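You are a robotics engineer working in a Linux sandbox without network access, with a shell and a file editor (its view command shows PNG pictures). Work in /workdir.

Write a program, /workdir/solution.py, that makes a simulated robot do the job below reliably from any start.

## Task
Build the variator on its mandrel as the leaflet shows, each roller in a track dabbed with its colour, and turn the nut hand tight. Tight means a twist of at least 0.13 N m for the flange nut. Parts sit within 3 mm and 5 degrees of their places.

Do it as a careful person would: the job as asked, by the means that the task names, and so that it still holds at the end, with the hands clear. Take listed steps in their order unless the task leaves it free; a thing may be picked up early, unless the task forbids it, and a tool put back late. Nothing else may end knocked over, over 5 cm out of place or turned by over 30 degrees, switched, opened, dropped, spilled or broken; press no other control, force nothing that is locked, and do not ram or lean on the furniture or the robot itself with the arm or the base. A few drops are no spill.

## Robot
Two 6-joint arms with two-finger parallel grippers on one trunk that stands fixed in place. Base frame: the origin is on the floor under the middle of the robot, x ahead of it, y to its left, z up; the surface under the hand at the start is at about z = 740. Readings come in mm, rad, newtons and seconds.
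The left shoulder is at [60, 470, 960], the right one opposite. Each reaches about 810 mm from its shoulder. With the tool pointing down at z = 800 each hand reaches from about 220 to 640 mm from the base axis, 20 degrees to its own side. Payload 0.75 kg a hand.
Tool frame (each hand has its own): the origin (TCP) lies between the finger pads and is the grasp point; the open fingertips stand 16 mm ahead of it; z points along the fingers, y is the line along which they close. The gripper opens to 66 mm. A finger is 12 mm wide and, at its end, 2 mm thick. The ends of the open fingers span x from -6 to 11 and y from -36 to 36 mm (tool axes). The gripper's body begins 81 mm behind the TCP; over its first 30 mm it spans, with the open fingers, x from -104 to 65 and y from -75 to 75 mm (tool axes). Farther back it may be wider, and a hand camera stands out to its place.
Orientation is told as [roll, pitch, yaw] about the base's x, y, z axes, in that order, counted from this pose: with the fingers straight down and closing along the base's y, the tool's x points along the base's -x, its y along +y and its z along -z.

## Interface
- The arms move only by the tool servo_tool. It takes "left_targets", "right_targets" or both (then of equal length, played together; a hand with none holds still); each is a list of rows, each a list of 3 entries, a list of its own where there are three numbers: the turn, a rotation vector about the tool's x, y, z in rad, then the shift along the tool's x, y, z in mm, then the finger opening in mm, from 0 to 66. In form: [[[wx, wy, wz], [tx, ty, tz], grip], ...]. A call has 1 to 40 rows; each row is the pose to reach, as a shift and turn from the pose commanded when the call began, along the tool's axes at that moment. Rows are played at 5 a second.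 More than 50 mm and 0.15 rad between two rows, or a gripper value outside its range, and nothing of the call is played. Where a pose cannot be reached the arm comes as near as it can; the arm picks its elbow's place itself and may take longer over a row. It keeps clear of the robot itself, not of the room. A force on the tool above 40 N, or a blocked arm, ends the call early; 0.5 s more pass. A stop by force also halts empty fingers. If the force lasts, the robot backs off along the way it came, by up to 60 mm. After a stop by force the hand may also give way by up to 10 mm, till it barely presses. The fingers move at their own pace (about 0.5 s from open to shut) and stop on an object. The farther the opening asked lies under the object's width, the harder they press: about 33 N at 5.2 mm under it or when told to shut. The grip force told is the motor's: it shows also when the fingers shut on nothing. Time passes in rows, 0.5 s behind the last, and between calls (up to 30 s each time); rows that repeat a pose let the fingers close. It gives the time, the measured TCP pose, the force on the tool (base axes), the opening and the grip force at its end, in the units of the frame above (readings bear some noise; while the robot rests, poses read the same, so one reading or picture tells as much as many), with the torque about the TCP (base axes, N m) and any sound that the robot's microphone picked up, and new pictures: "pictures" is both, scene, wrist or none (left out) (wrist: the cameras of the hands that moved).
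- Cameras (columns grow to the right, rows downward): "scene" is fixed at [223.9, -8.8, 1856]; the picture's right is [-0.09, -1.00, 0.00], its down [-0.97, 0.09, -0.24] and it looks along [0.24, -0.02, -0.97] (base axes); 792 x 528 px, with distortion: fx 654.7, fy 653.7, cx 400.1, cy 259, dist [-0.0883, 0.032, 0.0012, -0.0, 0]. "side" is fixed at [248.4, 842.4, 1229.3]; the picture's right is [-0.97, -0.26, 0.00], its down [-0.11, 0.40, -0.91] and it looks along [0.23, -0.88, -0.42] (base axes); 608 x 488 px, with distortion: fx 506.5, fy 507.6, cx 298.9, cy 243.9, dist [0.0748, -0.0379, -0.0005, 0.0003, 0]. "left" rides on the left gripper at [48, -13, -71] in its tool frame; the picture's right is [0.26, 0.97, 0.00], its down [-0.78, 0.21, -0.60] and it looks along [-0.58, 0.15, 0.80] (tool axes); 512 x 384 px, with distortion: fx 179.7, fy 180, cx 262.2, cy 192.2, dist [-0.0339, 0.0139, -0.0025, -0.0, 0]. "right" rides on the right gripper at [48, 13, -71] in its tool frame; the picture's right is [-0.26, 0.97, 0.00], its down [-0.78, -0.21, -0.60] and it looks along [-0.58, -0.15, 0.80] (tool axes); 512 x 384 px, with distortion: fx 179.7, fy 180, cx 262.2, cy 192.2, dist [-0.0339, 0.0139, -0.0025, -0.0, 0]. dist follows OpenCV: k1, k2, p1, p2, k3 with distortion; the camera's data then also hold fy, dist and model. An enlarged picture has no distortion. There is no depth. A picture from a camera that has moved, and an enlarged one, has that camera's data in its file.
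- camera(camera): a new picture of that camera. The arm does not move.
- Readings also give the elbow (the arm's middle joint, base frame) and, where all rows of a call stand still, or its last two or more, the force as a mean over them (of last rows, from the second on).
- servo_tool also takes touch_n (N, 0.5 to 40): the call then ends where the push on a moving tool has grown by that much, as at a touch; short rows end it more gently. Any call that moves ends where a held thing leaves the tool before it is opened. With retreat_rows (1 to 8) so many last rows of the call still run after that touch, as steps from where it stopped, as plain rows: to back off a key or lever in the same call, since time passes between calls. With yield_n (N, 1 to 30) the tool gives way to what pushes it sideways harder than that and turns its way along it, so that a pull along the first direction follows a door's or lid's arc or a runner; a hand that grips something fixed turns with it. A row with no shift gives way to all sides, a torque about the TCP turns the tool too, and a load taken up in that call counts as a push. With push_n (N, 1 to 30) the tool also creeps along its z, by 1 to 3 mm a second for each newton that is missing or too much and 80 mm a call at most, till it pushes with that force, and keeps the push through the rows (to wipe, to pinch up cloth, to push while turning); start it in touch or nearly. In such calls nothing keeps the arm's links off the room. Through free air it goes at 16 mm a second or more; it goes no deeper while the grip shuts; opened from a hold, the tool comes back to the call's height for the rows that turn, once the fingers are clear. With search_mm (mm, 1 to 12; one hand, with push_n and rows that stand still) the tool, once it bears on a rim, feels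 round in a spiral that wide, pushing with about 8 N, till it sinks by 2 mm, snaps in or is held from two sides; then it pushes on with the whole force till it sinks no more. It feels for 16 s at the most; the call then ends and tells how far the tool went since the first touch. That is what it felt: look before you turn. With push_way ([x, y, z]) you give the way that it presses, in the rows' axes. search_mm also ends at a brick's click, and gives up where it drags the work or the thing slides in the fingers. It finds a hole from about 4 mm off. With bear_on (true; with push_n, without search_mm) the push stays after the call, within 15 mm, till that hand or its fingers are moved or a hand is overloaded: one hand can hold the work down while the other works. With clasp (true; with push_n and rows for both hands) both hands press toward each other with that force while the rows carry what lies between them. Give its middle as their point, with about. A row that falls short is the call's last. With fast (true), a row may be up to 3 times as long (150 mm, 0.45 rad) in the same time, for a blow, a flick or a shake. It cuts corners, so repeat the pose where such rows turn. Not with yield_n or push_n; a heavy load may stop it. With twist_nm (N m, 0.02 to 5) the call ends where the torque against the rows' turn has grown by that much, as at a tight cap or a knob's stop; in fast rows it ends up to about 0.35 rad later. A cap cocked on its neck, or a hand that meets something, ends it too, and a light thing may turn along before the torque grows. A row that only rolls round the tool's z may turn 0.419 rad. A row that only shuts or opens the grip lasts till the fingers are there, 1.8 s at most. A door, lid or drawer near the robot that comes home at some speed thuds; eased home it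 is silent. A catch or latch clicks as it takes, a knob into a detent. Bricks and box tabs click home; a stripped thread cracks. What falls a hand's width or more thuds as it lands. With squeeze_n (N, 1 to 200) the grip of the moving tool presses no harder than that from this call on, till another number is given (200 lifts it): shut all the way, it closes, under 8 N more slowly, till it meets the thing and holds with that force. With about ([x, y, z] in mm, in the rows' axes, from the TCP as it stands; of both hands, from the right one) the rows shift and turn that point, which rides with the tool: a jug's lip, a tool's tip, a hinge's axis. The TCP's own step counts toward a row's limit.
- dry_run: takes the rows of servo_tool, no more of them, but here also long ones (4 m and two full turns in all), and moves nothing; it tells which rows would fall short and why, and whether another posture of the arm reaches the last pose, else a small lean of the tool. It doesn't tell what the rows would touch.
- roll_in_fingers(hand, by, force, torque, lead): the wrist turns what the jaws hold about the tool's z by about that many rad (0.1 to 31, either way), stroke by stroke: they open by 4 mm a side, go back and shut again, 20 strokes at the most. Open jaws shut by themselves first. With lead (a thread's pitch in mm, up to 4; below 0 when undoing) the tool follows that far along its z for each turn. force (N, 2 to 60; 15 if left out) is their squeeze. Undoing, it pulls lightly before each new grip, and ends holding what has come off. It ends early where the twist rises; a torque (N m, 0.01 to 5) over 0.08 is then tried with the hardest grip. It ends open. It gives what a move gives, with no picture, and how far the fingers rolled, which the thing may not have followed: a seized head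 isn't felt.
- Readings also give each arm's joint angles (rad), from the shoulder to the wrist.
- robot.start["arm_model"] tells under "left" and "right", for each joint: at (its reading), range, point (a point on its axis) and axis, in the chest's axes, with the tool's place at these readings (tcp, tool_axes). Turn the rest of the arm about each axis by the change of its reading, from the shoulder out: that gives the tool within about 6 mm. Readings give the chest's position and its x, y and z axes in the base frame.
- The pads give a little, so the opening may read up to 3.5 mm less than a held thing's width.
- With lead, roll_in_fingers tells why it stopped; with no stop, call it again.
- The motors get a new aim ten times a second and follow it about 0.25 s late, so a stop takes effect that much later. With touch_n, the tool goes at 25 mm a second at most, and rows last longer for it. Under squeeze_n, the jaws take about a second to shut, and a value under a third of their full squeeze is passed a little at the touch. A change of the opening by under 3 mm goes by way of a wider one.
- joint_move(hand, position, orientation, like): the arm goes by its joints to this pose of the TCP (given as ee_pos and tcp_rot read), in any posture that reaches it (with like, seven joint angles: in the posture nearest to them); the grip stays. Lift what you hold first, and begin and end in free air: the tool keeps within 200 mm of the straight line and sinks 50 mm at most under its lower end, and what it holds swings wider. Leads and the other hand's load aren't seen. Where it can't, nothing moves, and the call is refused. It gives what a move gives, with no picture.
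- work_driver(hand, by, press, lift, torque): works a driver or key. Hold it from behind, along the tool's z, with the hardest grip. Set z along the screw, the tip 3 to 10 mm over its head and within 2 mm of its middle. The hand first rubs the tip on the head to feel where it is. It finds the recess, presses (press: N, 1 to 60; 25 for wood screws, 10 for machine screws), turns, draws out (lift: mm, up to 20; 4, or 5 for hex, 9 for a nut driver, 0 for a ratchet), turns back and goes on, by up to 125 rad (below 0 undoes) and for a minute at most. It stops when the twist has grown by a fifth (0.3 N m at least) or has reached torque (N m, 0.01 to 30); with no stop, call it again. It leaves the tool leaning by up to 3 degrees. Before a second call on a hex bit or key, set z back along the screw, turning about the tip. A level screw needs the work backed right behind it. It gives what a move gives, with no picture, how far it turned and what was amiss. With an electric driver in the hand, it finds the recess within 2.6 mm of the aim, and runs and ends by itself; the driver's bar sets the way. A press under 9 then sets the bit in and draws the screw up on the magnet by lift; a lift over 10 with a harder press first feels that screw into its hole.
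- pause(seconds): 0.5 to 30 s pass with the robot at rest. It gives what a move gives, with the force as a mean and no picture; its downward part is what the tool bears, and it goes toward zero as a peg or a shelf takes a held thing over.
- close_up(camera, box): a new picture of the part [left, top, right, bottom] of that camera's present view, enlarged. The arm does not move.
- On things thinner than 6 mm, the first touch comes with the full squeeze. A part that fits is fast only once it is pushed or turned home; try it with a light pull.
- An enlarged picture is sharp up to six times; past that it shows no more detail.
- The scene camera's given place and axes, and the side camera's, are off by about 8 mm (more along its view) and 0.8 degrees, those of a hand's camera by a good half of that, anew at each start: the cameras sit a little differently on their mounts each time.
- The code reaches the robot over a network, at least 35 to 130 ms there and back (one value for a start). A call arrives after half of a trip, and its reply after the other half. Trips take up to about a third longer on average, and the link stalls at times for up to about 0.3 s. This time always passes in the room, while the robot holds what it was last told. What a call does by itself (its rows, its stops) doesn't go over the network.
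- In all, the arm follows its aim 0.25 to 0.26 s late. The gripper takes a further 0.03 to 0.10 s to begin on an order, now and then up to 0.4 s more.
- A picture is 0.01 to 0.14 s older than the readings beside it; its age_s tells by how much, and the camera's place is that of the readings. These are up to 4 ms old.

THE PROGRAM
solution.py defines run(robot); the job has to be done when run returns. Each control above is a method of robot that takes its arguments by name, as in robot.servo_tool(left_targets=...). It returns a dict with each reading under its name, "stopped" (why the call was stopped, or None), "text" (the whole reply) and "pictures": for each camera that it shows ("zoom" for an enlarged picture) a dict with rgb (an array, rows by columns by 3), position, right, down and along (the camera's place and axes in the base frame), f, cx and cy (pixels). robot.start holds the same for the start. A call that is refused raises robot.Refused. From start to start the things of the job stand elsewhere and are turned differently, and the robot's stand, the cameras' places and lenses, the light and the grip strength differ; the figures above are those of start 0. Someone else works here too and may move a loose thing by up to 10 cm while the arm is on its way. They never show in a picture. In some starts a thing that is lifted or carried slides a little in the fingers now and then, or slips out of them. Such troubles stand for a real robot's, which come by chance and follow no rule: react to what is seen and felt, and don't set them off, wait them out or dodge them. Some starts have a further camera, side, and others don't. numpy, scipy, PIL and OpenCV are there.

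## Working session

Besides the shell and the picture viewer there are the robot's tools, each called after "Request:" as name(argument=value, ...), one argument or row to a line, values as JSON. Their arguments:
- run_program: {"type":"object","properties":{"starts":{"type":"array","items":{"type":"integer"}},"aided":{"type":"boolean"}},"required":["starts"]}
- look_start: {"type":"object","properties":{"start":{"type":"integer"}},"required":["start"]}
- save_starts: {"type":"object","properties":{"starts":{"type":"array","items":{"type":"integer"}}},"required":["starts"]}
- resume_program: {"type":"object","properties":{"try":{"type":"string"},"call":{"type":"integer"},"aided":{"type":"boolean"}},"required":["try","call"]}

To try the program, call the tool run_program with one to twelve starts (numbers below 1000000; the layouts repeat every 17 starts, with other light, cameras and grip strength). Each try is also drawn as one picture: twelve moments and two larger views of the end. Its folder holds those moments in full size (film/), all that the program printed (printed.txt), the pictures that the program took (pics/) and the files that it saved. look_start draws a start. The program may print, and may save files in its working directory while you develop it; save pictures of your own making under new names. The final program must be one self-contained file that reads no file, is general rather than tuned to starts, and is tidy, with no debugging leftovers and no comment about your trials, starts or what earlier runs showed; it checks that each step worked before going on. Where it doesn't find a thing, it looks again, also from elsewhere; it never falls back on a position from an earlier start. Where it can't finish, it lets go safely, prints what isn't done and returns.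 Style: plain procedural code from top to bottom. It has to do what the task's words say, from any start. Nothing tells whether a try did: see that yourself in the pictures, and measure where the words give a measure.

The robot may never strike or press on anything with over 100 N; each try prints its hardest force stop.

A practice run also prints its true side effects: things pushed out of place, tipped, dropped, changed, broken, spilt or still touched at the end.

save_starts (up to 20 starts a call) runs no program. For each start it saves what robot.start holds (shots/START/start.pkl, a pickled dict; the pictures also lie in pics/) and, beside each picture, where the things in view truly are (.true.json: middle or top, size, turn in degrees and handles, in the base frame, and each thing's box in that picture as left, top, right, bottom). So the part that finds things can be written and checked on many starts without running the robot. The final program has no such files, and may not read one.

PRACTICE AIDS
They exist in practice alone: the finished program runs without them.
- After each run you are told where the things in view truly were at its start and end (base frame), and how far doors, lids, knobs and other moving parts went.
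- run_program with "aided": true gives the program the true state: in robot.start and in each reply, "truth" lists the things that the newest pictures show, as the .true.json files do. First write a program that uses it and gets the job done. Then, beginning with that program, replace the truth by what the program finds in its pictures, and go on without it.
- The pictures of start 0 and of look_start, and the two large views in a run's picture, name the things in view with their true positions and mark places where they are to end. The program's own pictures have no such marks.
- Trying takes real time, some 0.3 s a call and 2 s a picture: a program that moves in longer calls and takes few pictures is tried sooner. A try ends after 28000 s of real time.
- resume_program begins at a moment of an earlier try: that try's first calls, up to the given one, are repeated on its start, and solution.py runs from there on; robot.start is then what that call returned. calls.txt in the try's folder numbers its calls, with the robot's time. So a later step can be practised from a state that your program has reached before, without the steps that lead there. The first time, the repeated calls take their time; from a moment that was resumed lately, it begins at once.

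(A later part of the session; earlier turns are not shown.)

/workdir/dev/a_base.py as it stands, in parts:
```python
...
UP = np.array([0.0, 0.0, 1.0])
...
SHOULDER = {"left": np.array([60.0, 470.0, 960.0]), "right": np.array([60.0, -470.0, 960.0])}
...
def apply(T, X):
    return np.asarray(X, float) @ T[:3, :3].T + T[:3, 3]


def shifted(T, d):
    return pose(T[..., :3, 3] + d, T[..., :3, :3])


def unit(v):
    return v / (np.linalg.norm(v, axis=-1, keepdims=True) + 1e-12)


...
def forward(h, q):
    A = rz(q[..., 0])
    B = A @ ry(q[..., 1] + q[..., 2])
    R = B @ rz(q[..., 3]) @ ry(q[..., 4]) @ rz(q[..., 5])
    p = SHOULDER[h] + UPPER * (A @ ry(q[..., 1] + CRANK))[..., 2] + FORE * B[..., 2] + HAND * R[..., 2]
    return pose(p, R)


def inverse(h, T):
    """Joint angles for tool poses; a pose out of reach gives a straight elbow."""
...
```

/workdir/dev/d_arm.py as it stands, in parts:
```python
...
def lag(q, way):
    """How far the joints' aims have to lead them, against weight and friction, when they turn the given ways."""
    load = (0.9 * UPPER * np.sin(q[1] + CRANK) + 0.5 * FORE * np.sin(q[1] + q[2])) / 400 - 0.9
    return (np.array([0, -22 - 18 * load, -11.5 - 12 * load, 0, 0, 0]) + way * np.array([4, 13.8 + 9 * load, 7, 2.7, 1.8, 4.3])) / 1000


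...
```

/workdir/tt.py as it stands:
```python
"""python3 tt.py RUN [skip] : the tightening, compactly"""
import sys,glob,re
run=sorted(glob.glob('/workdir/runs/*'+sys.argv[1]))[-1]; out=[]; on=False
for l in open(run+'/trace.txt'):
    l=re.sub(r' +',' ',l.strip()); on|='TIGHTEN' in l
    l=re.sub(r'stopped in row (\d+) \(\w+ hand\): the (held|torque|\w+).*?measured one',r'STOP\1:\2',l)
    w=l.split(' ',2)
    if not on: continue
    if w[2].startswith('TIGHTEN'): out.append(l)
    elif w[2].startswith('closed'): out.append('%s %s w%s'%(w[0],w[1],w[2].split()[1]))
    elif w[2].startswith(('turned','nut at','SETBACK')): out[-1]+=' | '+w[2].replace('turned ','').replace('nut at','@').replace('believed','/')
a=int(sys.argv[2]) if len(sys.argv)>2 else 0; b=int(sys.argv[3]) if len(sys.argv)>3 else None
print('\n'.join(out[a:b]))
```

```bash
cd /workdir; python3 tt.py 030_start85 | cut -c1-220 | head -50; echo; python3 tt.py 030_start101 | cut -c1-220 | head -40
```

```text
781 1120 TIGHTEN left -96.96 [ 0.69 0.02 -0.72] | @ [ 0.24 -0.25 136.48] tilt [-0.34 -0.11] yaw 151.96 / 152.23
797 1140 w16.1 | [ -0.26 -96.26] None [-14.1 9.9 1.7] [ 0.19 -0.01 0.16] 16. | @ [ 0.54 -0.47 136.22] tilt [0.06 0.33] yaw 55.19 / 55.7
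802 1152 w21.7 | SETBACK the fingers did not close on the part
805 1156 TIGHTEN left -101.81 [ 0.69 0.06 -0.72] | @ [ 0.29 -0.09 136.18] tilt [-0.42 -0.28] yaw 54.89 / 55.19
815 1168 w16.2 | [-40.3 -61.75] None [-15.7 9.1 1.1] [-0.15 -0.05 0.16] 16.2 | @ [ 0.66 -0.58 135.98] tilt [-0.08 0.27] yaw -6.7 / -6.85
820 1178 w16.4 | [-41.89 -59.6 ] None [-17.6 13.3 0.9] [-0.17 0.04 0.17] 16.4 | @ [ 0.77 -0.63 135.87] tilt [-0. 0.22] yaw -65.2 / -66.31
825 1189 w21.5 | SETBACK the fingers did not close on the part
828 1193 TIGHTEN left -101.81 [ 0.69 0.06 -0.72] | @ [ 0.42 -0.08 135.66] tilt [-0.46 -0.26] yaw -64.26 / -65.2
835 1201 w16.1 | [-39.06 -62.46] None [-14. 8. 0.6] [-0.21 -0.03 0.24] 16.1 | @ [ 0.94 -0.62 135.67] tilt [0.04 0.21] yaw -127.22 / -126.71
840 1212 w16.2 | [-42.02 -60.28] None [-17.2 11.2 0.7] [-0.19 0.06 0.14] 16.2 | @ [ 0.76 -0.75 135.55] tilt [-0.08 0.35] yaw 172.75 / 172.49
845 1222 w16.2 | [-42.05 -60.16] None [-17.5 12.6 0.2] [-0.15 0.02 0.16] 16.1 | @ [ 0.72 -0.74 134.96] tilt [-0.08 0.54] yaw 113.23 / 112.59
850 1233 w16.2 | [-41.57 -60.96] None [-16.5 10.1 0.1] [-0.15 -0.03 0.14] 16.2 | @ [ 0.85 -0.79 134.66] tilt [-0.07 0.41] yaw 52.48 / 52.27
855 1243 w16.4 | [-42.32 -59.86] None [-16.3 10.5 -0.9] [-0.15 -0.07 0.2 ] 16.3 | @ [ 0.75 -0.61 134.67] tilt [-0.12 0.4 ] yaw -6.78 / -7.38
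860 1254 w16. | [-41.58 -61.06] None [-17.6 12.1 0.5] [-0.22 -0.07 0.11] 16. | @ [ 0.6 -0.88 134.05] tilt [-0.04 0.28] yaw -67.24 / -67.84
865 1264 w16.1 | [-42.05 -60.17] None [-14.4 10.7 1.2] [-0.11 0.07 0.2 ] 16.1 | @ [ 0.66 -0.67 134.14] tilt [-0.03 0.43] yaw -127.59 / -127.41
870 1275 w16.1 | [-42.39 -59.63] None [-10.6 6.3 0.4] [-0.11 -0.07 0.17] 16.1 | @ [ 0.75 -0.86 133.84] tilt [-0.05 0.33] yaw 173.34 / 172.78
875 1286 w16.4 | [-41.46 -60.79] None [-18.4 14. 0.6] [-0.16 0.08 0.17] 16.4 | @ [ 0.74 -0.69 133.38] tilt [-0.04 0.32] yaw 112.88 / 112.55
880 1297 w16.3 | [-41.93 -60.39] None [-17.2 11.8 0.4] [-0.15 0.06 0.16] 16.3 | @ [ 0.67 -0.64 133.32] tilt [-0.18 0.54] yaw 53.31 / 52.48
885 1307 w16.3 | [-41.49 -60.24] None [-14.5 9.5 0.4] [ 0.17 -0.09 0.15] 16.3 | @ [ 0.76 -0.68 133.26] tilt [-0.13 0.44] yaw -6.44 / -6.94
890 1318 w16.3 | [-41.24 -61.28] None [-16.1 11.4 0.5] [ 0.07 -0.02 0.07] 16.4 | @ [ 0.69 -0.82 132.78] tilt [-0.1 0.45] yaw -66.49 / -67.72
895 1329 w16.3 | [-41.3 -61.18] None [-16.8 13. 1.1] [-0.16 0.1 0.15] 16.3 | @ [ 0.81 -0.79 132.58] tilt [-0.1 0.46] yaw -127.44 / -127.68
900 1340 w16.1 | [-42.24 -59.22] None [-14.2 9. -0.6] [-0.13 -0.01 0.21] 16. | @ [ 0.91 -0.64 132.37] tilt [-0.12 0.46] yaw 174.96 / 173.34
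905 1350 w16.2 | [-39.84 -62.44] None [-18.4 12.5 1.8] [-0.15 0.05 0.13] 16.2 | @ [ 0.75 -0.69 132.13] tilt [-0.05 0.27] yaw 113.09 / 112.52
910 1361 w16.2 | [-41.71 -60.76] None [-16. 9.8 -1.5] [-0.15 -0.09 0.15] 16.2 | @ [ 0.94 -0.66 131.94] tilt [-0.01 0.52] yaw 52.63 / 52.33
915 1372 w16.2 | [-42.17 -59.68] None [-16.5 12.1 0.2] [-0.21 0.05 0.14] 16.2 | @ [ 0.68 -0.55 131.45] tilt [0. 0.16] yaw -6.6 / -7.06
920 1382 w16.3 | [-41.4 -60.52] None [-14.3 9.9 -0.2] [ 0.1 -0.02 0.12] 16.3 | @ [ 0.55 -0.71 131.32] tilt [-0.11 0.51] yaw -66.8 / -67.12
925 1393 w16.1 | [-41.6 -60.78] None [-17.2 12.5 1.9] [0.03 0.03 0.14] 16.1 | @ [ 0.72 -0.77 130.99] tilt [0.01 0.63] yaw -127.87 / -127.58
930 1403 w16. | [-42.67 -58.89] None [-10. 6. 0.8] [-0.16 -0.06 0.2 ] 16. | @ [ 0.73 -0.64 130.85] tilt [-0.03 0.39] yaw 174.15 / 173.24
935 1414 w21.5 | SETBACK the fingers did not close on the part
938 1418 TIGHTEN left -101.81 [ 0.69 0.05 -0.72] | @ [ 0.41 -0.13 130.65] tilt [-0.53 -0.14] yaw 173.65 / 174.15
945 1426 w16. | [-40.49 -61.03] None [-15.6 9.8 0.2] [-0.12 -0.07 0.15] 16. | @ [ 0.6 -0.82 130.68] tilt [-0.02 0.39] yaw 112.62 / 112.62
950 1437 w16.2 | [-41.53 -60.35] None [-15.2 8.7 -1.1] [-0.2 -0.06 0.2 ] 16.2 | @ [ 0.71 -0.77 130.27] tilt [-0.07 0.27] yaw 52.08 / 52.27
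955 1448 w16.1 | [-42.07 -59.61] None [-13.5 7.2 -0.5] [ 0. -0.02 0.24] 16.1 | @ [ 0.73 -0.7 130.02] tilt [-0.03 0.22] yaw -7.14 / -7.54
960 1458 w16.3 | [-41.29 -60.45] None [-17.6 11.5 1. ] [-0.17 0.04 0.13] 16.3 | @ [ 0.82 -0.65 129.7 ] tilt [-0.03 0.19] yaw -67.26 / -67.59
965 1469 w16.2 | [-41.4 -61.18] None [-14.3 7.9 -0.5] [-0.25 -0.01 0.24] 16.2 | @ [ 0.81 -0.82 129.33] tilt [0.05 0.13] yaw -128.23 / -128.43
970 1480 w16.1 | [-42.37 -59. ] None [-16.6 10.5 -0.5] [-0.09 0.11 0.19] 16.1 | @ [ 0.69 -0.73 129.19] tilt [0.01 0.13] yaw 173.23 / 172.78
975 1490 w21.7 | SETBACK the fingers did not close on the part
978 1494 TIGHTEN left -101.81 [ 0.69 0.04 -0.72] | @ [ 0.4 -0.21 129.11] tilt [-0.38 -0.27] yaw 173.78 / 173.23
985 1502 w16.1 | [-39.45 -62.37] None [-16. 9.2 2. ] [0.17 0. 0.15] 16.1 | @ [ 0.9 -0.73 129.1 ] tilt [-0.03 0.21] yaw 111.34 / 111.41
990 1513 w21.7 | SETBACK the fingers did not close on the part
993 1517 TIGHTEN left -106.66 [ 0.68 0.14 -0.72] | @ [ 0.47 -0.33 129.02] tilt [-0.5 -0.24] yaw 110.37 / 111.34
1003 1529 w16. | [-50.97 -55.72] None [-16.4 8.9 2.2] [0.18 0. 0.15] 16. | @ [ 0.87 -0.7 128.61] tilt [-0.14 0.14] yaw 54.37 / 54.65
1008 1539 w21. | SETBACK the fingers did not close on the part
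1011 1543 TIGHTEN left -101.81 [ 0.69 0.05 -0.72] | @ [ -0. -0.33 128.78] tilt [-0.24 -0.18] yaw 49.79 / 54.37
1021 1554 w16.2 | [-44.58 -56.98] None [-14.9 8.4 0.9] [0.1 0.09 0.26] 16.2 | @ [ 0.7 -0.7 128.56] tilt [0.03 0.14] yaw -5.46 / -7.19
1026 1565 w16.2 | [-39.83 -62.82] None [-16. 10. 0.1] [-0.09 0.01 0.02] 17.3 | @ [ 0.81 -0.85 128.49] tilt [-0.16 0.31] yaw -77.37 / -68.28
1031 1576 w16. | [-51.74 -3.8 ] STOP3:torque [0.8 0. 2.7] [0.07 0.27 0.06] 16.5 | @ [ 0.96 -0. 128.36] tilt [ 0.08 -0.27] yaw -77.49 / -81.17
1036 1582 w15.6 | [-51.86 -12.94] STOP5:held [ 9.5 -5.8 -0.4] [ 0.13 0.16 -0.08] 0. | @ [ 0.83 0.12 128.62] tilt [-0.12 0.03] yaw -77.95 / -90.43 | SETBACK STOP5:held

702 994 TIGHTEN right -111.51 [-0.06 0.69 -0.72] | @ [ 0.31 -0.12 135.95] tilt [0.5 7.31] yaw 174.33 / 175.09
715 1010 w21.9 | SETBACK the fingers did not close on the part
718 1014 TIGHTEN right -111.51 [-0.05 0.69 -0.72] | @ [ -0.49 0.31 136.38] tilt [ 0.07 -0.03] yaw 174.64 / 174.33
725 1021 w16. | [ -9.69 -102.03] None [ -9.3 -14.8 0.7] [-0.01 -0.24 0.18] 16. | @ [ -0.95 0.43 136.02] tilt [-0.13 0.09] yaw 73.09 / 72.61
730 1034 w16.1 | [-51.24 -60. ] None [-10. -13.8 -0.6] [-0.07 -0.04 0.2 ] 16.1 | @ [ -1.06 0.46 135.92] tilt [-0.27 0.14] yaw 14.18 / 13.08
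735 1044 w16.4 | [-50.15 -60.64] None [-11. -14.5 0.5] [ 0.04 -0.21 0.18] 16.4 | @ [ -1.17 0.36 135.71] tilt [-0.12 0.01] yaw -46.73 / -46.46
740 1055 w16.3 | [-51.06 -59.46] None [-12.9 -16. 1.8] [-0.05 -0.05 0.16] 16.3 | @ [ -1.16 0.39 135.35] tilt [-0.05 -0.05] yaw -106.08 / -106.19
745 1065 w16.5 | [-50.41 -60.11] None [ -9.6 -14.4 -0.5] [-0.02 -0.06 0.2 ] 16.5 | @ [ -1.16 0.21 135.16] tilt [-0.05 0.06] yaw -165.61 / -166.2
750 1077 w16.5 | [-49.93 -60.97] None [-10.4 -14.4 0.8] [-0.06 0.04 0.2 ] 16.5 | @ [ -1.03 0.51 134.75] tilt [-0.06 -0.03] yaw 133.27 / 133.42
755 1089 w16.1 | [-51.06 -60.58] None [ -9.8 -14.1 -0.3] [ 0. -0.06 0.22] 16.1 | @ [ -1.07 0.4 134.59] tilt [-0.14 0.13] yaw 73.03 / 72.69
760 1101 w16.4 | [-51.29 -60.41] None [-10.1 -14.9 -0.3] [-0.08 -0.07 0.23] 16.4 | @ [ -1.12 0.43 134.35] tilt [-0.12 0.03] yaw 13.43 / 12.63
765 1113 w16.4 | [-50.9 -60.33] None [ -9.8 -11.3 1. ] [-0.04 -0.05 0.18] 16.4 | @ [ -0.98 0.39 133.92] tilt [-0.16 -0. ] yaw -47.03 / -46.9
770 1124 w16.2 | [-51.35 -60.01] None [-10.5 -14.7 0. ] [ 0.07 -0.21 0.17] 16.2 | @ [ -0.9 0.3 133.88] tilt [-0.09 0.04] yaw -106.52 / -107.04
775 1135 w16.4 | [-50.84 -60.11] None [-12.7 -15.8 0.4] [-0.04 -0.16 0.08] 16.4 | @ [ -0.96 0.2 133.6 ] tilt [-0.23 0.07] yaw -166.71 / -166.63
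780 1146 w16.3 | [-51.04 -61.06] None [-12.1 -16.2 -0.1] [-0.01 -0.2 0.19] 16.2 | @ [ -0.95 0.65 133.18] tilt [-0.05 0.09] yaw 132.36 / 132.23
785 1158 w16.5 | [-51.97 -59.7 ] None [-10.3 -14.4 0.5] [-0.05 -0.16 0.22] 16.5 | @ [ -1.28 0.56 133.05] tilt [-0.13 0.11] yaw 73.42 / 72.66
790 1170 w16.3 | [-50.9 -60.75] None [-13.5 -16.1 1.3] [-0.03 -0.15 0.13] 16.3 | @ [ -1.16 0.56 132.95] tilt [-0.09 0.07] yaw 13.02 / 12.67
795 1182 w22.1 | SETBACK the fingers did not close on the part
798 1186 TIGHTEN right -121.2 [-0.16 0.68 -0.72] | @ [ -1.34 0.21 132.6 ] tilt [-0.01 -0.23] yaw 13.57 / 13.02
805 1197 w20.2 | [-59.45 -61.91] None [-10.7 -15.8 0.3] [-0.13 -0.04 0.19] 16.2 | @ [ -1.36 0.53 132.57] tilt [-0.1 0.11] yaw -47.91 / -48.34
810 1211 w16.5 | [ -0.94 -121.36] None [-12.5 -16.6 1. ] [-0.09 -0.07 0.21] 16.5 | @ [ -1.43 0.6 132.14] tilt [-0.06 0.14] yaw -168. / -169.27
815 1229 w16.2 | [ -1.03 -121.22] None [-15.6 -19.9 2. ] [-0.08 0.04 0.2 ] 16.5 | @ [ -1.24 0.77 131.55] tilt [-0.1 0.22] yaw 71.94 / 70.78
820 1249 w16.2 | [ -1.09 -120.72] None [-15.5 -19.1 1.8] [-0.05 -0.19 0.18] 16.2 | @ [ -1.23 0.5 131.19] tilt [-0.2 0.2] yaw -48.24 / -48.78
825 1267 w15.9 | [ -1.27 -121.1 ] None [-17.4 -21.5 1.8] [-0.06 -0.16 0.21] 16.3 | @ [ -1.63 0.67 130.64] tilt [-0.13 0.23] yaw -168.19 / -169.34
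830 1286 w16.5 | [ -1.22 -121.95] None [-16.4 -19.7 1.2] [-0.01 0.18 0.17] 16.5 | @ [ -1.49 0.95 130.18] tilt [0.02 0.07] yaw 71.44 / 69.86
835 1306 w16.3 | [ -1.58 -120.96] None [-16.5 -19.6 1.6] [-0.12 0.07 0.18] 16.3 | @ [ -1.39 1.1 129.48] tilt [-0.02 0.16] yaw -47.96 / -49.51
840 1326 w16.4 | [ -0.99 -121.89] None [-17.5 -20.7 1.1] [-0.13 -0.02 0.2 ] 16.3 | @ [ -1.5 1.3 129.04] tilt [-0.08 0.09] yaw -169.54 / -169.85
845 1345 w16.3 | [ -2.57 -119.91] None [-19. -21.2 2.4] [-0.03 -0.01 0.18] 16.2 | @ [ -1.58 1.06 128.52] tilt [-0.11 0.11] yaw 71.86 / 70.54
850 1364 w16.2 | [ -1.17 -121.13] None [-5.5 -7.6 0.9] [-0.02 0.1 0.2 ] 16.2 | @ [ -1.78 1.05 128.42] tilt [-0.28 0.11] yaw -49.5 / -49.27
855 1383 w16.2 | [ -2.52 -119.21] None [-11.4 -15.9 0.7] [-0.03 -0.11 0.14] 16.2 | @ [ -1.75 1.01 128.43] tilt [-0.21 0.11] yaw -171.16 / -168.71
860 1401 w16.2 | [ -4.19 -116.9 ] None [-10.4 -15.1 -0.5] [-0.02 -0.13 0.08] 17.1 | @ [ -1.65 1.1 128.52] tilt [-0.11 0.17] yaw 67.05 / 71.94
865 1421 w16.4 | [ -5.97 -116.21] None [-11.7 -15.2 -0.1] [-0.09 -0.07 0.09] 16.9 | @ [ -1.94 0.98 128.37] tilt [-0.2 0.11] yaw -54.18 / -49.16
870 1438 w16.4 | [ -7.21 -113.57] None [ -9.5 -14.5 -0.4] [-0.04 -0.11 0.12] 17.3 | @ [ -1.8 1.38 128.44] tilt [ 0.01 -0.01] yaw -170.07 / -167.75
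875 1456 w16.9 | [ -3.09 -118.63] None [-10.5 -15.1 0. ] [-0.11 -0.12 0.05] 17.3 | @ [ -1.76 1.24 128.38] tilt [-0.22 0.15] yaw 64.11 / 71.3
880 1474 w16.2 | [ -8.92 -112.34] None [-3.4 -3.1 -0.1] [-0.08 -0.03 0.06] 17. | @ [ -1.85 1.45 128.4 ] tilt [-0.18 0.13] yaw -56.78 / -48.23
885 1493 w16.3 | [ -9.81 -112.06] None [-10.8 -15.5 -0.2] [ 0.01 -0.03 0.15] 17.4 | @ [ -1.83 1.3 128.21] tilt [-0.22 0.14] yaw -177.96 / -168.85
890 1510 w16.2 | [ -10.98 -109.88] None [ -9.6 -16. -0.4] [-0.02 -0.15 0.12] 17.2 | @ [ -1.91 1.37 128.42] tilt [-0.21 0.02] yaw 61. / 72.16
895 1528 w16. | [-12.02 -4.1 ] STOP3:torque [-10.4 -6.7 -0.6] [ 0.11 0.03 -0.04] 16.6 | @ [ -1.2 0.88 128.57] tilt [0.05 0.28] yaw 60.84 / 56.9
900 1534 w15.9 | [-12.18 -15.31] STOP4:held [-11.6 -5.8 1.4] [-0.07 -0.06 -0.06] 0.2 | @ [ -1.18 0.82 128.82] tilt [-0.13 -0.29] yaw 60.72 / 45.54 | SETBACK STOP4:held
905 1540 TIGHTEN right -116.35 [-0.13 0.68 -0.72] | @ [ -1.39 0.79 128.57] tilt [ 0.07 -0.18] yaw 61.3 / 60.72
```

```bash
cd /workdir; cat nt.py; cat jl.py; cat p2.py; cat fr2.py | head -50
```

```text
"""python3 nt.py rundir tagprefix [cols w] [n1,n2..] -> pics/m.png : the notes of a run, with the fitted edges drawn"""
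from dv import *
def load_notes(run):
    out=[]; f=open(run+'/notes.pkl','rb')
    while True:
        try: out.append(pickle.load(f))
        except EOFError: return out
def view_of(run,d):
    v=dict(d['view']); rgb=cv2.imread(run+'/v%03d.png'%d['n'])[...,::-1]
    v['rgb']=make_view(dict(rgb=rgb,f=1,cx=0,cy=0),None)['rgb']; v['sharp']=rgb
    v['fingers']=[(fingers_shape(v['width']),v['tool'],-0.8)]
    return v
def sheet(ims,cols,w,out='/workdir/pics/m.png'):
    h=w*3//4; ims=[cv2.resize(i,(w,h),interpolation=cv2.INTER_AREA) for i in ims]
    ims+=[np.zeros((h,w,3),np.uint8)]*(-len(ims)%cols)
    cv2.imwrite(out,np.vstack([np.hstack(ims[k:k+cols]) for k in range(0,len(ims),cols)]))
def drawn(run,d,marks=True):
    v=view_of(run,d); v['name']=''
    items=[(THINGS[i]['shape'],T) for i,T in d['items']]
    rest=[(t['shape'],T) for t,T in zip(THINGS,d['things']) if T is not None and all(np.linalg.norm(T[:3,3]-U[:3,3])>6 or t['shape'] is not m for m,U in items)]
    im=np.ascontiguousarray(v['sharp'][...,::-1])
    for m,T in items*marks:
        X,D=seen_edges(v,m,T,rest+[it for it in items if it[1] is not T])
        if len(X)==0: continue
        u,n,_=edge_lines(v,apply(T,X),D@T[:3,:3].T); o,w=match_edges(v,u,n,1.0)
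        for p,ww in zip(u,w): cv2.circle(im,tuple((p*16).astype(int)),18,(0,255,0) if ww>0.4 else (255,0,255),-1,cv2.LINE_AA,4)
    cv2.putText(im,'%s %d %s %s'%(run.split('start')[-1],d['n'],d['tag'][:22],np.round(np.max(d['score']),2)),(3,22),0,0.8,(0,0,255),2)
    return im
exec(open('/workdir/dev/z_log.py').read().split('def say')[0])
def rd(run): return sorted(glob.glob('/workdir/runs/*'+run))[-1]
def load_ck(run,k=-1):
    restore(pickle.load(open(sorted(glob.glob(run+'/ck*.pkl'))[k],'rb')))
def log_views(run,ns=None):
    V={}
    for d in load_log(run):
        if d['tag']!='close_up': take_in(d); continue
        n=int(d['files']['zoom'][1:4])
        if ns is None or n in ns:
            p=dict(d['pictures']['zoom'],rgb=cv2.imread(run+'/'+d['files']['zoom'])[...,::-1]); V[n]=dict(hand_view(d['args']['camera'],p),n=n,sharp=p['rgb'],name=str(n))
    return V
SV=[1,2,3,4,*range(8,24),*range(27,39)]
if __name__=='__main__':
    ims=[]
    for run in sys.argv[1].split(','):
        run=sorted(glob.glob('/workdir/runs/*'+run))[-1]
        N=[d for d in load_notes(run) if d['tag'].startswith(sys.argv[2])]
        if len(sys.argv)>5: N=[d for d in N if d['n'] in eval(sys.argv[5]+',')]
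        ims+=[drawn(run,d) for d in N]
    print(len(ims)); sheet(ims,int(sys.argv[3]),int(sys.argv[4]))
"""python3 jl.py RUN first last : joint-level log"""
from nt import *
run=rd(sys.argv[1]); a,b=int(sys.argv[2]),int(sys.argv[3]); load_ck(run)
L=load_log(run); off=0
first=int(open(run+'/trace.txt').readline().split()[0]) if L[1]['call']==1 and 'resum' in open(run+'/solution.py').read().split('def run')[-1] else 0
last={}
for d in L:
    if d['tag']=='close_up': continue
    take_in(d)
    for h in HANDS:
        rows=d['args'].get(h+'_targets')
        q=ARM[h]['q']
        if rows and a<=d['call']<=b:
            D=pose(rows[-1][1],turn(rows[-1][0])); dq=inverse(h,forward(h,last[h])@D)-last[h]
            opts={k:v for k,v in d['args'].items() if not k.endswith('targets') and k!='push_way'}
            f=lambda x,p=1:np.array2string(np.asarray(x,float),precision=p,suppress_small=True,floatmode='fixed',max_line_width=200)
            print(d['call'],h[0],len(rows),'cmd',f(dq*1000),'got',f((q-last[h])*1000),'p',f(here(h)[:3,3]),'F',f(d[h+'_ft_force'],0),'w',d[h+'_width'],opts or '',d['stopped'] or '')
        last[h]=q
from p1 import *
def name_of(t): return t['kind']['name'] if 'kind' in t else 'mandrel' if t is MANDREL else 'leaflet' if t is LEAFLET else 'board' if t is not THINGS[0] else 'robot'
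def culprit(poses,pts,part=None):
    r=[(clearance(poses,pts,[(t['shape'],t['T'])],floor=False),name_of(t)) for t in THINGS if t['T'] is not None and t is not part]+[(clearance(poses,pts,[]),'table')]
    c=min(r); return '%s %.1f'%(c[1],c[0])
def seat_before(k):
    for kk in KINDS[:[x is k for x in KINDS].index(True)]:
        for p in parts_of(kk):
            p['T']=goals_for(p)[0]; p['seated']=True
            if kk is PULLEY: p['dabs']=['blue','yellow']*3
def why(L,k,i=0):
    setup(L); seat_before(k); p=parts_of(k)[i]
    print('== L',L,k['name'],middle_of(p),'z axis',p['T'][:3,2],'x axis',p['T'][:3,0],'dist',[int(np.linalg.norm((SHOULDER[h]-middle_of(p))[:2])) for h in HANDS])
    c=rate_grips(p['T'][None],k['grips'],np.array([TABLE]),40)[:,0]
    from collections import Counter
    for hi,h in enumerate(HANDS):
        ok=[];bad=Counter()
        for g in np.flatnonzero(np.isfinite(c[hi])):
            G=k['grips'][g]; T=p['T']@G['G']
            if np.isfinite(room_to_take(p,p["T"],T,G)[0]): ok.append((G['width'],tl(dict(grip=G),p['T']),int(np.degrees(np.arccos(-G['G'][2,2])))))
            else: bad[culprit(column(T,40),hand_points(G['width']+4.4)).split()[0]]+=1
        print('  ',h,'ok (w,tilt,approach)',sorted(set(ok)),dict(bad))
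    goals=(np.array(goals_for(p))[:,None]@k['same']).reshape(-1,4,4)
    c=rate_grips(goals,k['grips'],np.full(len(goals),TABLE),rise_over(k))
    for hi,h in enumerate(HANDS):
        print('   leave',h,sorted({(k['grips'][g]['width'],tl(dict(grip=k['grips'][g]),goals[e]),bool(np.isfinite(room_to_leave(p,goals[e]@k['grips'][g]['G'],k['grips'][g],rise_over(k))[0]))) for e,g in np.argwhere(np.isfinite(c[hi]))[:300]}))
    print('   spots',[s.astype(int).tolist() for s in free_spots(p)])
if __name__=='__main__':
    for a in eval(sys.argv[1]): why(*a)
from nt import *
C=pickle.load(open('calls.pkl','rb')); np.set_printoptions(precision=1,suppress=True,linewidth=170)
rows=[]
for a,c in zip(C,C[1:]):
    if c['push'] and not a['push'] and a['run']==c['run'] and not c['stopped']:
        h=c['h']; P=[4,0,13]; T0,T1=forward(h,c['q0']),forward(h,c['q'])
        d=apply(T1,P)-apply(T0,P); way=forward(h,c['q0']+lag(c['q0'],0))[:3,:3]@c['way']
        dev=d-way*d[2]/way[2]; rad=unit((T0[:3,3]-SHOULDER[h])*[1,1,0]); tan=np.cross(UP,rad)
        rows.append([dev@rad,dev@tan,a['F']@rad,a['F']@tan,a['F'][2],-d[2],c['n'],c['q'][2]-CRANK,np.degrees(np.arccos(-T0[2,2])),c['w'],c['F'][2],*(a['q']-a['q0'])[[0,1,2,4]]*1000])
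R=np.array(rows); print(len(R))
for name,k in (('vertical',R[:,8]<12),('tilt',R[:,8]>=12)):
    for lo,hi in ((-30,-9),(-9,-5),(-5,-2),(-2,2),(2,5),(5,30)):
        m=k&(R[:,2]>=lo)&(R[:,2]<hi)
        if m.sum(): print(name,lo,hi,m.sum(),'rad dev mean %.2f sd %.2f | tan %.2f sd %.2f | dq'%(R[m,0].mean(),R[m,0].std(),R[m,1].mean(),R[m,1].std()),R[m,11:].mean(0))
m=np.hypot(R[:,0],R[:,1])>2.2
print(R[m])
```

```bash
cd /workdir; cat fr.py | head -30; python3 fr2.py
```

```text
from nt import *
def jac(h,q):
    T=forward(h,q+1e-5*np.eye(7,6,-1)); m=mismatch(T[0],T[1:],np.zeros(3))/1e-5
    return (m*[1e-3,1e-3,1e-3,1,1,1])   # joints x 6
def calls(run):
    last={}; out=[]
    for d in load_log(run):
        if d['tag']=='close_up': continue
        take_in(d)
        for h in HANDS:
            if h+'_ft_force' not in d: continue
            q=ARM[h]['q']; tau=jac(h,q)@np.r_[d[h+'_ft_force'],d[h+'_wrist_torque']]
            rows=d['args'].get(h+'_targets')
            if rows and h in last:
                q0,t0=last[h]; D=pose(rows[-1][1],turn(rows[-1][0])); c=q0+lag(q0,0)
                out.append(dict(run=run,call=d['call'],h=h,q0=q0,q=q,t0=t0,tau=tau,cmd=inverse(h,forward(h,c)@D)-c,n=len(rows),push='push_n' in d['args'],touch='touch_n' in d['args'],stopped=d['stopped'],F=np.array(d[h+'_ft_force']),way=d['args'].get('push_way'),w=d[h+'_width'],grip=rows[-1][2]))
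            last[h]=q,tau
    return out
if __name__=='__main__':
    C=[c for r in sorted(glob.glob('runs/030_*')) for c in calls(r)]
    pickle.dump(C,open('calls.pkl','wb'))
    np.set_printoptions(precision=2,suppress=True,linewidth=170)
    S=[c for c in C if not c['push'] and not c['stopped'] and np.abs(c['cmd']).max()<0.06 and np.abs(c['cmd']).max()>0]
    e=np.array([c['cmd']-(c['q']-c['q0']) for c in S])*1000; dt=np.array([c['tau']-c['t0'] for c in S])
    for j in range(6):
        k=np.polyfit(dt[:,j],e[:,j],1); r=e[:,j]-np.polyval(k,dt[:,j])
        print(j,len(S),'mrad per Nm',k,'sd e',e[:,j].std().round(2),'resid',r.std().round(2),'robust',(1.48*np.median(np.abs(r))).round(2),'tau pct',np.percentile([c['tau'][j] for c in C],[2,10,30,50,70,90,98]))
184
vertical -30 -9 2 rad dev mean 1.56 sd 0.26 | tan -0.36 sd 0.11 | dq [-1.1 15.4 -7.8 -4.3]
vertical -5 -2 1 rad dev mean 1.16 sd 0.00 | tan 1.15 sd 0.00 | dq [ 2.   7.6 -3.3 -7.3]
vertical -2 2 22 rad dev mean -0.19 sd 0.28 | tan 0.13 sd 0.58 | dq [ -0.3   5.4   7.1 -13.5]
vertical 2 5 3 rad dev mean -0.19 sd 0.27 | tan -0.09 sd 0.51 | dq [ -1.3   5.4   8.3 -14. ]
tilt -30 -9 6 rad dev mean 2.66 sd 0.99 | tan -0.25 sd 0.75 | dq [-1.1  8.7 -0.5 -6.3]
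tilt -9 -5 9 rad dev mean 1.49 sd 1.18 | tan -0.28 sd 0.87 | dq [ 0.7  5.2  1.8 -9.9]
tilt -5 -2 16 rad dev mean 0.86 sd 1.64 | tan 0.34 sd 1.35 | dq [ 0.6  6.2  1.8 -9.6]
tilt -2 2 79 rad dev mean 0.65 sd 0.89 | tan 0.18 sd 0.58 | dq [ -0.    5.4   5.2 -11.8]
tilt 2 5 44 rad dev mean 0.85 sd 0.81 | tan 0.14 sd 1.14 | dq [  0.3   3.7   8.7 -15.7]
tilt 5 30 2 rad dev mean 1.92 sd 0.46 | tan 0.60 sd 0.21 | dq [  0.6   0.6  14.9 -20.9]
[[  2.    0.9  -3.4   1.    2.7   8.5   5.    0.7  32.5  13.    5.6  -0.3   8.7   0.2  -5.3]
 [  3.   -0.4  -6.   -0.2   2.8   8.8   6.    0.7  30.6  13.3   6.3   0.3   6.1  -2.1  -5.8]
 [ -4.1   4.5  -2.6   0.5   2.5  16.2   5.    0.9  47.5  16.8   4.6  -1.5   1.8   5.8  -4.8]
 [  2.3   0.   -4.9  -0.    1.3   4.3   8.    0.7  36.3  29.5   5.8   0.5   7.   -2.4  -5.6]
 [  3.2   0.2  -0.9  -1.1   0.9   4.8   8.    0.8  40.8  29.4   5.5   0.9   6.4   3.5 -16.9]
 [  2.6  -0.5  -5.5  -0.2   1.6   4.2   8.    0.7  36.   39.2   8.4   0.4   6.2  -0.8  -7.5]
 [  2.2   0.6  -1.4  -1.    3.5   5.5   4.    1.   28.4  12.8   5.9   1.5  10.2   0.8  -9. ]
 [  1.1  -1.9   1.6  -0.1   4.1   9.9   5.    1.1  28.5  19.8   5.9   0.9   4.6   6.3 -13. ]
 [  3.8   0.3 -15.8   0.5   0.3   4.5   8.    0.8  39.8  40.6   6.6  -0.3  14.3  -5.   -2.1]
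 [  3.5   0.5 -13.4   0.7  -0.1   4.3   8.    0.9  22.3  31.    6.7  -1.1   7.9  -2.8  -8. ]
 [  2.4   0.8   5.1   0.3   3.3   5.6   5.    0.8  27.3  12.7   6.7  -0.5   0.5  14.2 -27.7]
 [  2.3  -0.7  -4.1   0.2   2.4   4.3   5.    0.8  32.6  13.    7.1  -0.6   8.2  -1.2 -12.1]
 [  1.7  -1.7   0.5  -0.2   2.3  16.7   8.    1.4  52.9  29.5   6.1  -0.8   8.6   0.7 -10.5]
 [  2.5  -0.2  -0.   -0.1   2.6  10.7   6.    0.7  30.2  12.8   7.5  -0.7   8.1   1.5  -7.8]
 [  1.2  -2.3  -6.4   0.6   1.2  11.    5.    0.9  15.8  16.8   3.2  -0.7   7.6   1.7  -5.2]
 [  2.5  -0.4  -6.9  -0.7   1.6   6.8   7.    0.9  29.7  23.2   9.2   0.4   6.7  -4.6 -13.3]
 [  3.5   0.7  -3.1  -0.1   3.    4.3   7.    1.1  38.3  23.2   7.8   3.9   5.3   1.6 -21.2]
 [  3.6  -1.8 -12.5  -0.7   0.4  10.    5.    0.8  16.8  16.7   3.9  -0.1   3.4   4.7  -7. ]
 [ -0.6   7.    2.2  -1.7   4.6  11.8   5.    1.1  29.1  16.8   3.5   3.6   4.7   6.6  -7.1]]
```

```bash
cd /workdir; cat > fr3.py <<'EOF'
from nt import *
C=pickle.load(open('calls.pkl','rb')); np.set_printoptions(precision=1,suppress=True,linewidth=200,floatmode='fixed')
rows=[]
for z,a,c in zip(C,C[1:],C[2:]):
    if c['push'] and not a['push'] and a['run']==c['run'] and not c['stopped']:
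        h=c['h']; P=[4,0,13]; T0,T1=forward(h,c['q0']),forward(h,c['q'])
        d=apply(T1,P)-apply(T0,P); way=forward(h,c['q0']+lag(c['q0'],0))[:3,:3]@c['way']
        dev=d-way*d[2]/way[2]; rad=unit((T0[:3,3]-SHOULDER[h])*[1,1,0]); tan=np.cross(UP,rad)
        need=(inverse(h,shifted(T0,way*d[2]/way[2]))-c['q0'])[[0,1,2,4]]*1000; got=(c['q']-c['q0'])[[0,1,2,4]]*1000
        rows.append((a['F']@rad,'%s %4d F %s dev %s went %4.1f/%d need %s got %s last %s cmd %s tau %s tilt %d w %.0f'%(c['run'][-3:],c['call'],np.array([a['F']@rad,a['F']@tan,a['F'][2]]),np.array([dev@rad,dev@tan]),-d[2],c['n'],need,got,(a['q']-a['q0'])[[1,2,4]]*1000,a['cmd'][[1,2,4]]*1000,a['tau'][[1,2,4]],np.degrees(np.arccos(-T0[2,2])),c['w'])))
rows.sort(key=lambda r:r[0])
for r in rows[:24]+rows[80:90]+rows[-6:]: print(r[1].replace('[ ','[').replace('  ',' '))
EOF
python3 fr3.py
```

```text
t88 716 F [-15.8  0.5  0.3] dev [3.8 0.3] went 4.5/8 need [-0.3  5.4  5.3 -10.6] got [ 0.1 10.0  6.4 -37.7] last [14.3 -5.0 -2.1] cmd [ 9.1  3.4 -10.3] tau [0.9 3.5 2.5] tilt 39 w 41
t93 501 F [-15.6 -1.2 -1.3] dev [1.8 -0.5] went 11.9/5 need [ 1.5  3.2 34.1 -37.1] got [ 1.3  1.0 39.9 -51.8] last [18.6 -11.2 -3.3] cmd [10.6 -0.1 -8.8] tau [2.2 4.2 3.3] tilt 11 w 17
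t88 531 F [-14.3  0.7  1.7] dev [1.6 -0.4] went 2.2/3 need [-0.1 4.6 -1.1 -3.5] got [-0.4  7.0 -3.0 -11.1] last [13.3 -1.4 1.8] cmd [7.9 -0.1 -6.9] tau [0.6 3.4 2.3] tilt 31 w 13
t90 106 F [-13.4  0.7 -0.1] dev [3.5 0.5] went 4.3/8 need [ 0.2  4.8  5.9 -10.6] got [ 1.1  7.3  5.5 -28.9] last [7.9 -2.8 -8.0] cmd [7.6 0.0 -8.8] tau [1.1 3.5 2.6] tilt 22 w 31
t98 167 F [-13.2  1.4 -0.4] dev [1.3 -0.3] went 13.6/8 need [-0.1 18.0 13.4 -31.4] got [-0.8 19.5 10.8 -34.6] last [12.3 -4.5 -5.3] cmd [8.1 -0.0 -8.8] tau [1.6 3.9 2.8] tilt 2 w 32
t97 429 F [-12.5 -0.7  0.4] dev [3.6 -1.8] went 10.0/5 need [ 4.9 13.7  8.7 -20.9] got [ 1.7 21.4 -4.3 -24.7] last [3.4 4.7 -7.0] cmd [8.7 -0.0 -4.2] tau [0.7 3.0 2.3] tilt 16 w 17
t93 363 F [-11.5 -1.0  2.5] dev [1.4 0.1] went 6.4/4 need [-0.6 12.5 -1.6 -10.8] got [ 0.9 12.9 -1.4 -18.6] last [9.0 -0.8 -1.3] cmd [7.2 -0.0 -8.4] tau [-0.2 2.3 2.2] tilt 15 w 13
t88 440 F [-9.2 0.4 2.9] dev [2.0 -0.2] went 6.6/4 need [-0.2 11.1  2.2 -13.3] got [-0.7 14.4 -1.0 -21.4] last [ 3.9  2.1 -21.1] cmd [ 6.0 -0.0 -13.1] tau [-0.7 1.5 1.4] tilt 33 w 13
t85 573 F [-7.5 -1.4 1.9] dev [1.6 0.0] went 11.3/5 need [ 0.3  6.6 26.3 -32.8] got [-0.8  7.6 26.1 -41.0] last [ 5.1 -0.3 -16.5] cmd [6.7 -0.1 -9.5] tau [-0.5 1.3 1.4] tilt 19 w 17
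t93 649 F [-6.9 -0.7 1.6] dev [2.5 -0.4] went 6.8/7 need [ 0.2  6.5 11.2 -17.5] got [ 0.1  7.6 14.2 -35.1] last [ 6.7 -4.6 -13.3] cmd [ 7.5 -0.0 -10.1] tau [-0.4 1.2 1.2] tilt 29 w 23
t93 571 F [-6.4 0.6 1.2] dev [1.2 -2.3] went 11.0/5 need [ 4.5  8.6 21.7 -30.6] got [ 1.5  6.3 27.5 -43.0] last [7.6 1.7 -5.2] cmd [6.7 1.6 -6.3] tau [-0.1 1.4 1.3] tilt 15 w 17
101 401 F [-6.0 -0.2 2.8] dev [3.0 -0.4] went 8.8/6 need [ 1.0 10.4 10.3 -20.6] got [ 0.8 10.9 16.3 -46.0] last [6.1 -2.1 -5.8] cmd [8.8 -0.1 -7.0] tau [-1.1 0.5 0.9] tilt 30 w 13
t87 475 F [-5.9 0.7 2.2] dev [-0.9 -0.6] went 14.8/5 need [ 1.9 26.5 -1.6 -20.5] got [ 1.5 24.6 -0.8 -16.0] last [0.4 0.5 -2.8] cmd [2.5 -0.0 -0.2] tau [-0.8 0.5 1.0] tilt 45 w 17
t93 250 F [-5.8 -0.0 2.3] dev [2.1 0.5] went 9.4/5 need [-0.3 14.1  5.5 -16.3] got [ 0.4 17.4  1.8 -22.8] last [ 5.0 -0.7 -11.4] cmd [ 7.7 -0.0 -10.3] tau [-0.8 0.7 1.1] tilt 33 w 13
t91 660 F [-5.7 -1.3 0.9] dev [0.4 0.8] went 19.6/8 need [ 0.6 20.9 27.3 -48.1] got [ 1.3 18.7 32.9 -56.7] last [ 5.0 17.5 -18.2] cmd [ 1.5 18.8 -22.1] tau [-0.3 0.9 0.9] tilt 24 w 40
t85 723 F [-5.5 -0.2 1.6] dev [2.6 -0.5] went 4.2/8 need [-0.1  4.5  5.8 -10.3] got [-0.1  6.0  9.3 -30.5] last [6.2 -0.8 -7.5] cmd [ 5.5  3.3 -10.0] tau [-0.5 0.7 0.9] tilt 36 w 39
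101 465 F [-5.5 -0.2 1.3] dev [0.9 0.4] went 12.0/5 need [-0.6  6.2 28.4 -34.3] got [-0.2 12.1 17.0 -28.1] last [4.5 5.5 -8.6] cmd [8.8 0.0 -4.3] tau [-0.4 0.8 1.0] tilt 13 w 17
t98 465 F [-5.0 -1.3 1.2] dev [1.2 1.1] went 12.2/5 need [-2.5  3.1 35.8 -38.9] got [ 0.4  1.5 38.4 -46.9] last [7.6 -3.3 -7.3] cmd [ 4.2  7.8 -15.0] tau [-0.1 1.0 1.1] tilt 2 w 17
t85 447 F [-4.9 -0.0 1.3] dev [2.3 0.0] went 4.3/8 need [-0.1  4.7  5.7 -10.4] got [-0.0  5.7  9.7 -29.5] last [7.0 -2.4 -5.6] cmd [8.4 -0.1 -7.4] tau [-0.4 0.7 0.9] tilt 36 w 30
t87 600 F [-4.4 -0.3 2.5] dev [1.9 -0.0] went 7.4/8 need [-0.0  8.1 10.3 -18.4] got [ 1.0 10.1 10.7 -30.9] last [5.2 -0.4 -9.8] cmd [7.3 2.2 -9.0] tau [-1.3 0.1 0.5] tilt 36 w 23
t91 287 F [-4.1 0.2 2.4] dev [2.3 -0.7] went 4.3/5 need [-0.3 5.9 3.3 -8.7] got [-0.4  8.8  2.3 -20.6] last [ 8.2 -1.2 -12.1] cmd [8.7 -0.1 -9.5] tau [-1.1 0.2 0.6] tilt 32 w 13
t90 569 F [-4.0 0.3 2.0] dev [0.4 1.6] went 13.2/5 need [-3.0 15.5 17.0 -22.0] got [ 0.4 16.2 14.7 -22.4] last [5.4 12.6 -5.4] cmd [9.1 1.9 -1.6] tau [-1.0 0.2 0.5] tilt 41 w 17
t89 275 F [-3.5 1.1 1.9] dev [1.0 0.1] went 9.1/5 need [-0.1  9.3 12.4 -21.7] got [-0.0  7.8 18.4 -34.2] last [2.0 6.5 -8.5] cmd [5.1 4.1 -7.5] tau [-0.9 0.0 0.4] tilt 32 w 13
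101 293 F [-3.4 1.0 2.7] dev [2.0 0.9] went 8.5/5 need [-0.5 11.1  7.3 -16.9] got [ 1.1 10.3 13.4 -34.5] last [8.7 0.2 -5.3] cmd [9.4 0.7 -7.1] tau [-1.3 -0.1 0.6] tilt 32 w 13
t91 618 F [1.0 -0.0 2.9] dev [0.8 1.4] went 13.3/5 need [-1.9  6.4 34.0 -40.4] got [ 0.5  5.0 38.0 -49.2] last [10.5 0.6 -8.1] cmd [7.4 3.3 -8.6] tau [-1.7 -1.1 -0.2] tilt 17 w 19
t90 614 F [1.0 -0.3 3.1] dev [1.2 0.9] went 6.2/5 need [ 0.7  3.7 14.4 -18.1] got [ 1.8  2.0 20.9 -32.9] last [ 0.6 19.3 -27.4] cmd [ 1.6 15.2 -22.4] tau [-1.9 -1.3 -0.3] tilt 26 w 20
t93 184 F [1.0 1.0 0.7] dev [0.1 0.0] went 21.7/8 need [-0.8 31.3 28.0 -59.3] got [-0.8 31.4 27.8 -59.2] last [ 0.9  8.1 -20.5] cmd [ 4.2 10.1 -20.2] tau [-0.3 -0.4 -0.1] tilt 14 w 33
t87 207 F [1.1 -0.5 3.9] dev [1.6 0.7] went 7.9/5 need [-0.5 11.0  7.3 -17.7] got [ 0.7 11.2 10.4 -30.9] last [ 7.2  2.5 -11.2] cmd [ 5.6  6.5 -13.9] tau [-2.4 -1.6 -0.4] tilt 29 w 13
t87 418 F [1.1 -0.7 1.8] dev [-0.5 -0.1] went 24.0/8 need [ 0.2 34.5 21.3 -55.4] got [-0.2 32.5 25.2 -57.6] last [7.1 2.4 -9.7] cmd [ 6.7  5.3 -12.6] tau [-1.0 -0.8 -0.2] tilt 41 w 29
t87 572 F [1.1 -0.7 3.9] dev [0.1 -0.1] went 21.5/8 need [ 1.0 25.1 27.7 -52.6] got [-0.0 23.7 31.6 -58.3] last [ 6.1  3.9 -12.0] cmd [ 3.8 10.7 -17.1] tau [-2.5 -1.7 -0.5] tilt 35 w 39
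t91 128 F [1.1 0.2 2.1] dev [-0.1 -0.3] went 24.3/8 need [-0.5 25.3 41.9 -67.0] got [-1.1 24.9 42.4 -67.2] last [ 0.3 13.8 -18.3] cmd [ 3.7 12.3 -16.7] tau [-0.9 -0.8 -0.1] tilt 3 w 24
t88 110 F [1.2 -0.5 3.3] dev [0.1 0.6] went 22.7/8 need [-1.9 32.2 27.4 -59.5] got [-0.8 30.4 30.4 -63.8] last [ 5.3  4.8 -10.1] cmd [ 5.7  6.2 -12.9] tau [-1.5 -1.2 -0.1] tilt 1 w 32
t87 180 F [1.2 0.7 -0.4] dev [-0.3 0.0] went 24.0/8 need [-0.1 29.7 33.5 -63.2] got [ 0.0 27.6 37.7 -67.3] last [5.7 1.8 -9.5] cmd [ 3.9  9.3 -15.8] tau [0.3 -0.1 -0.1] tilt 15 w 33
t91 439 F [1.3 0.4 2.5] dev [-0.3 -0.8] went 16.6/8 need [-1.8 26.5 13.8 -38.2] got [-1.1 24.5 19.2 -46.5] last [ 8.9  2.4 -11.0] cmd [ 9.0  2.8 -10.7] tau [-1.4 -1.2 -0.3] tilt 46 w 30
t89 364 F [4.2 -1.4 2.6] dev [1.4 -0.3] went 7.1/5 need [ 0.3  9.6  5.0 -14.5] got [ 0.4  4.6 19.5 -37.4] last [3.1 5.2 -9.3] cmd [ 0.0 14.9 -19.8] tau [-2.1 -1.8 -0.9] tilt 31 w 13
t90 656 F [4.3 -0.7 1.9] dev [1.1 0.2] went 18.4/8 need [ 0.4 27.3 13.0 -40.3] got [ 0.6 29.2 12.3 -47.5] last [-1.6 28.3 -44.0] cmd [-0.1 24.9 -39.3] tau [-1.4 -1.7 -0.7] tilt 43 w 40
t85 395 F [4.3 -1.0 1.8] dev [1.8 0.4] went 5.9/5 need [-0.1  7.7  5.9 -13.5] got [ 0.6  6.4 13.4 -33.8] last [ 3.5  5.4 -18.9] cmd [ 4.3  5.0 -13.2] tau [-1.5 -1.7 -0.8] tilt 29 w 13
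101 594 F [4.6 -1.1 3.4] dev [0.6 -0.4] went 12.2/5 need [ 2.2  5.5 31.8 -37.4] got [ 2.5  1.2 41.4 -51.6] last [ 1.9  7.9 -21.8] cmd [ 2.6  8.5 -16.4] tau [-2.3 -2.3 -1.0] tilt 16 w 17
t90 286 F [5.1 0.3 3.3] dev [2.4 0.8] went 5.6/5 need [ 0.3  8.1  3.8 -11.9] got [ 1.2  7.5 10.3 -33.7] last [ 0.5 14.2 -27.7] cmd [-0.0 16.8 -27.6] tau [-2.5 -2.4 -1.0] tilt 27 w 13
t91 691 F [5.6 0.1 1.7] dev [1.5 0.4] went 10.5/7 need [ 1.1  9.2 18.4 -27.5] got [ 1.3  4.7 30.9 -49.5] last [ 0.6 15.5 -14.1] cmd [ 0.0 17.1 -17.8] tau [-1.3 -1.8 -1.0] tilt 25 w 24
```

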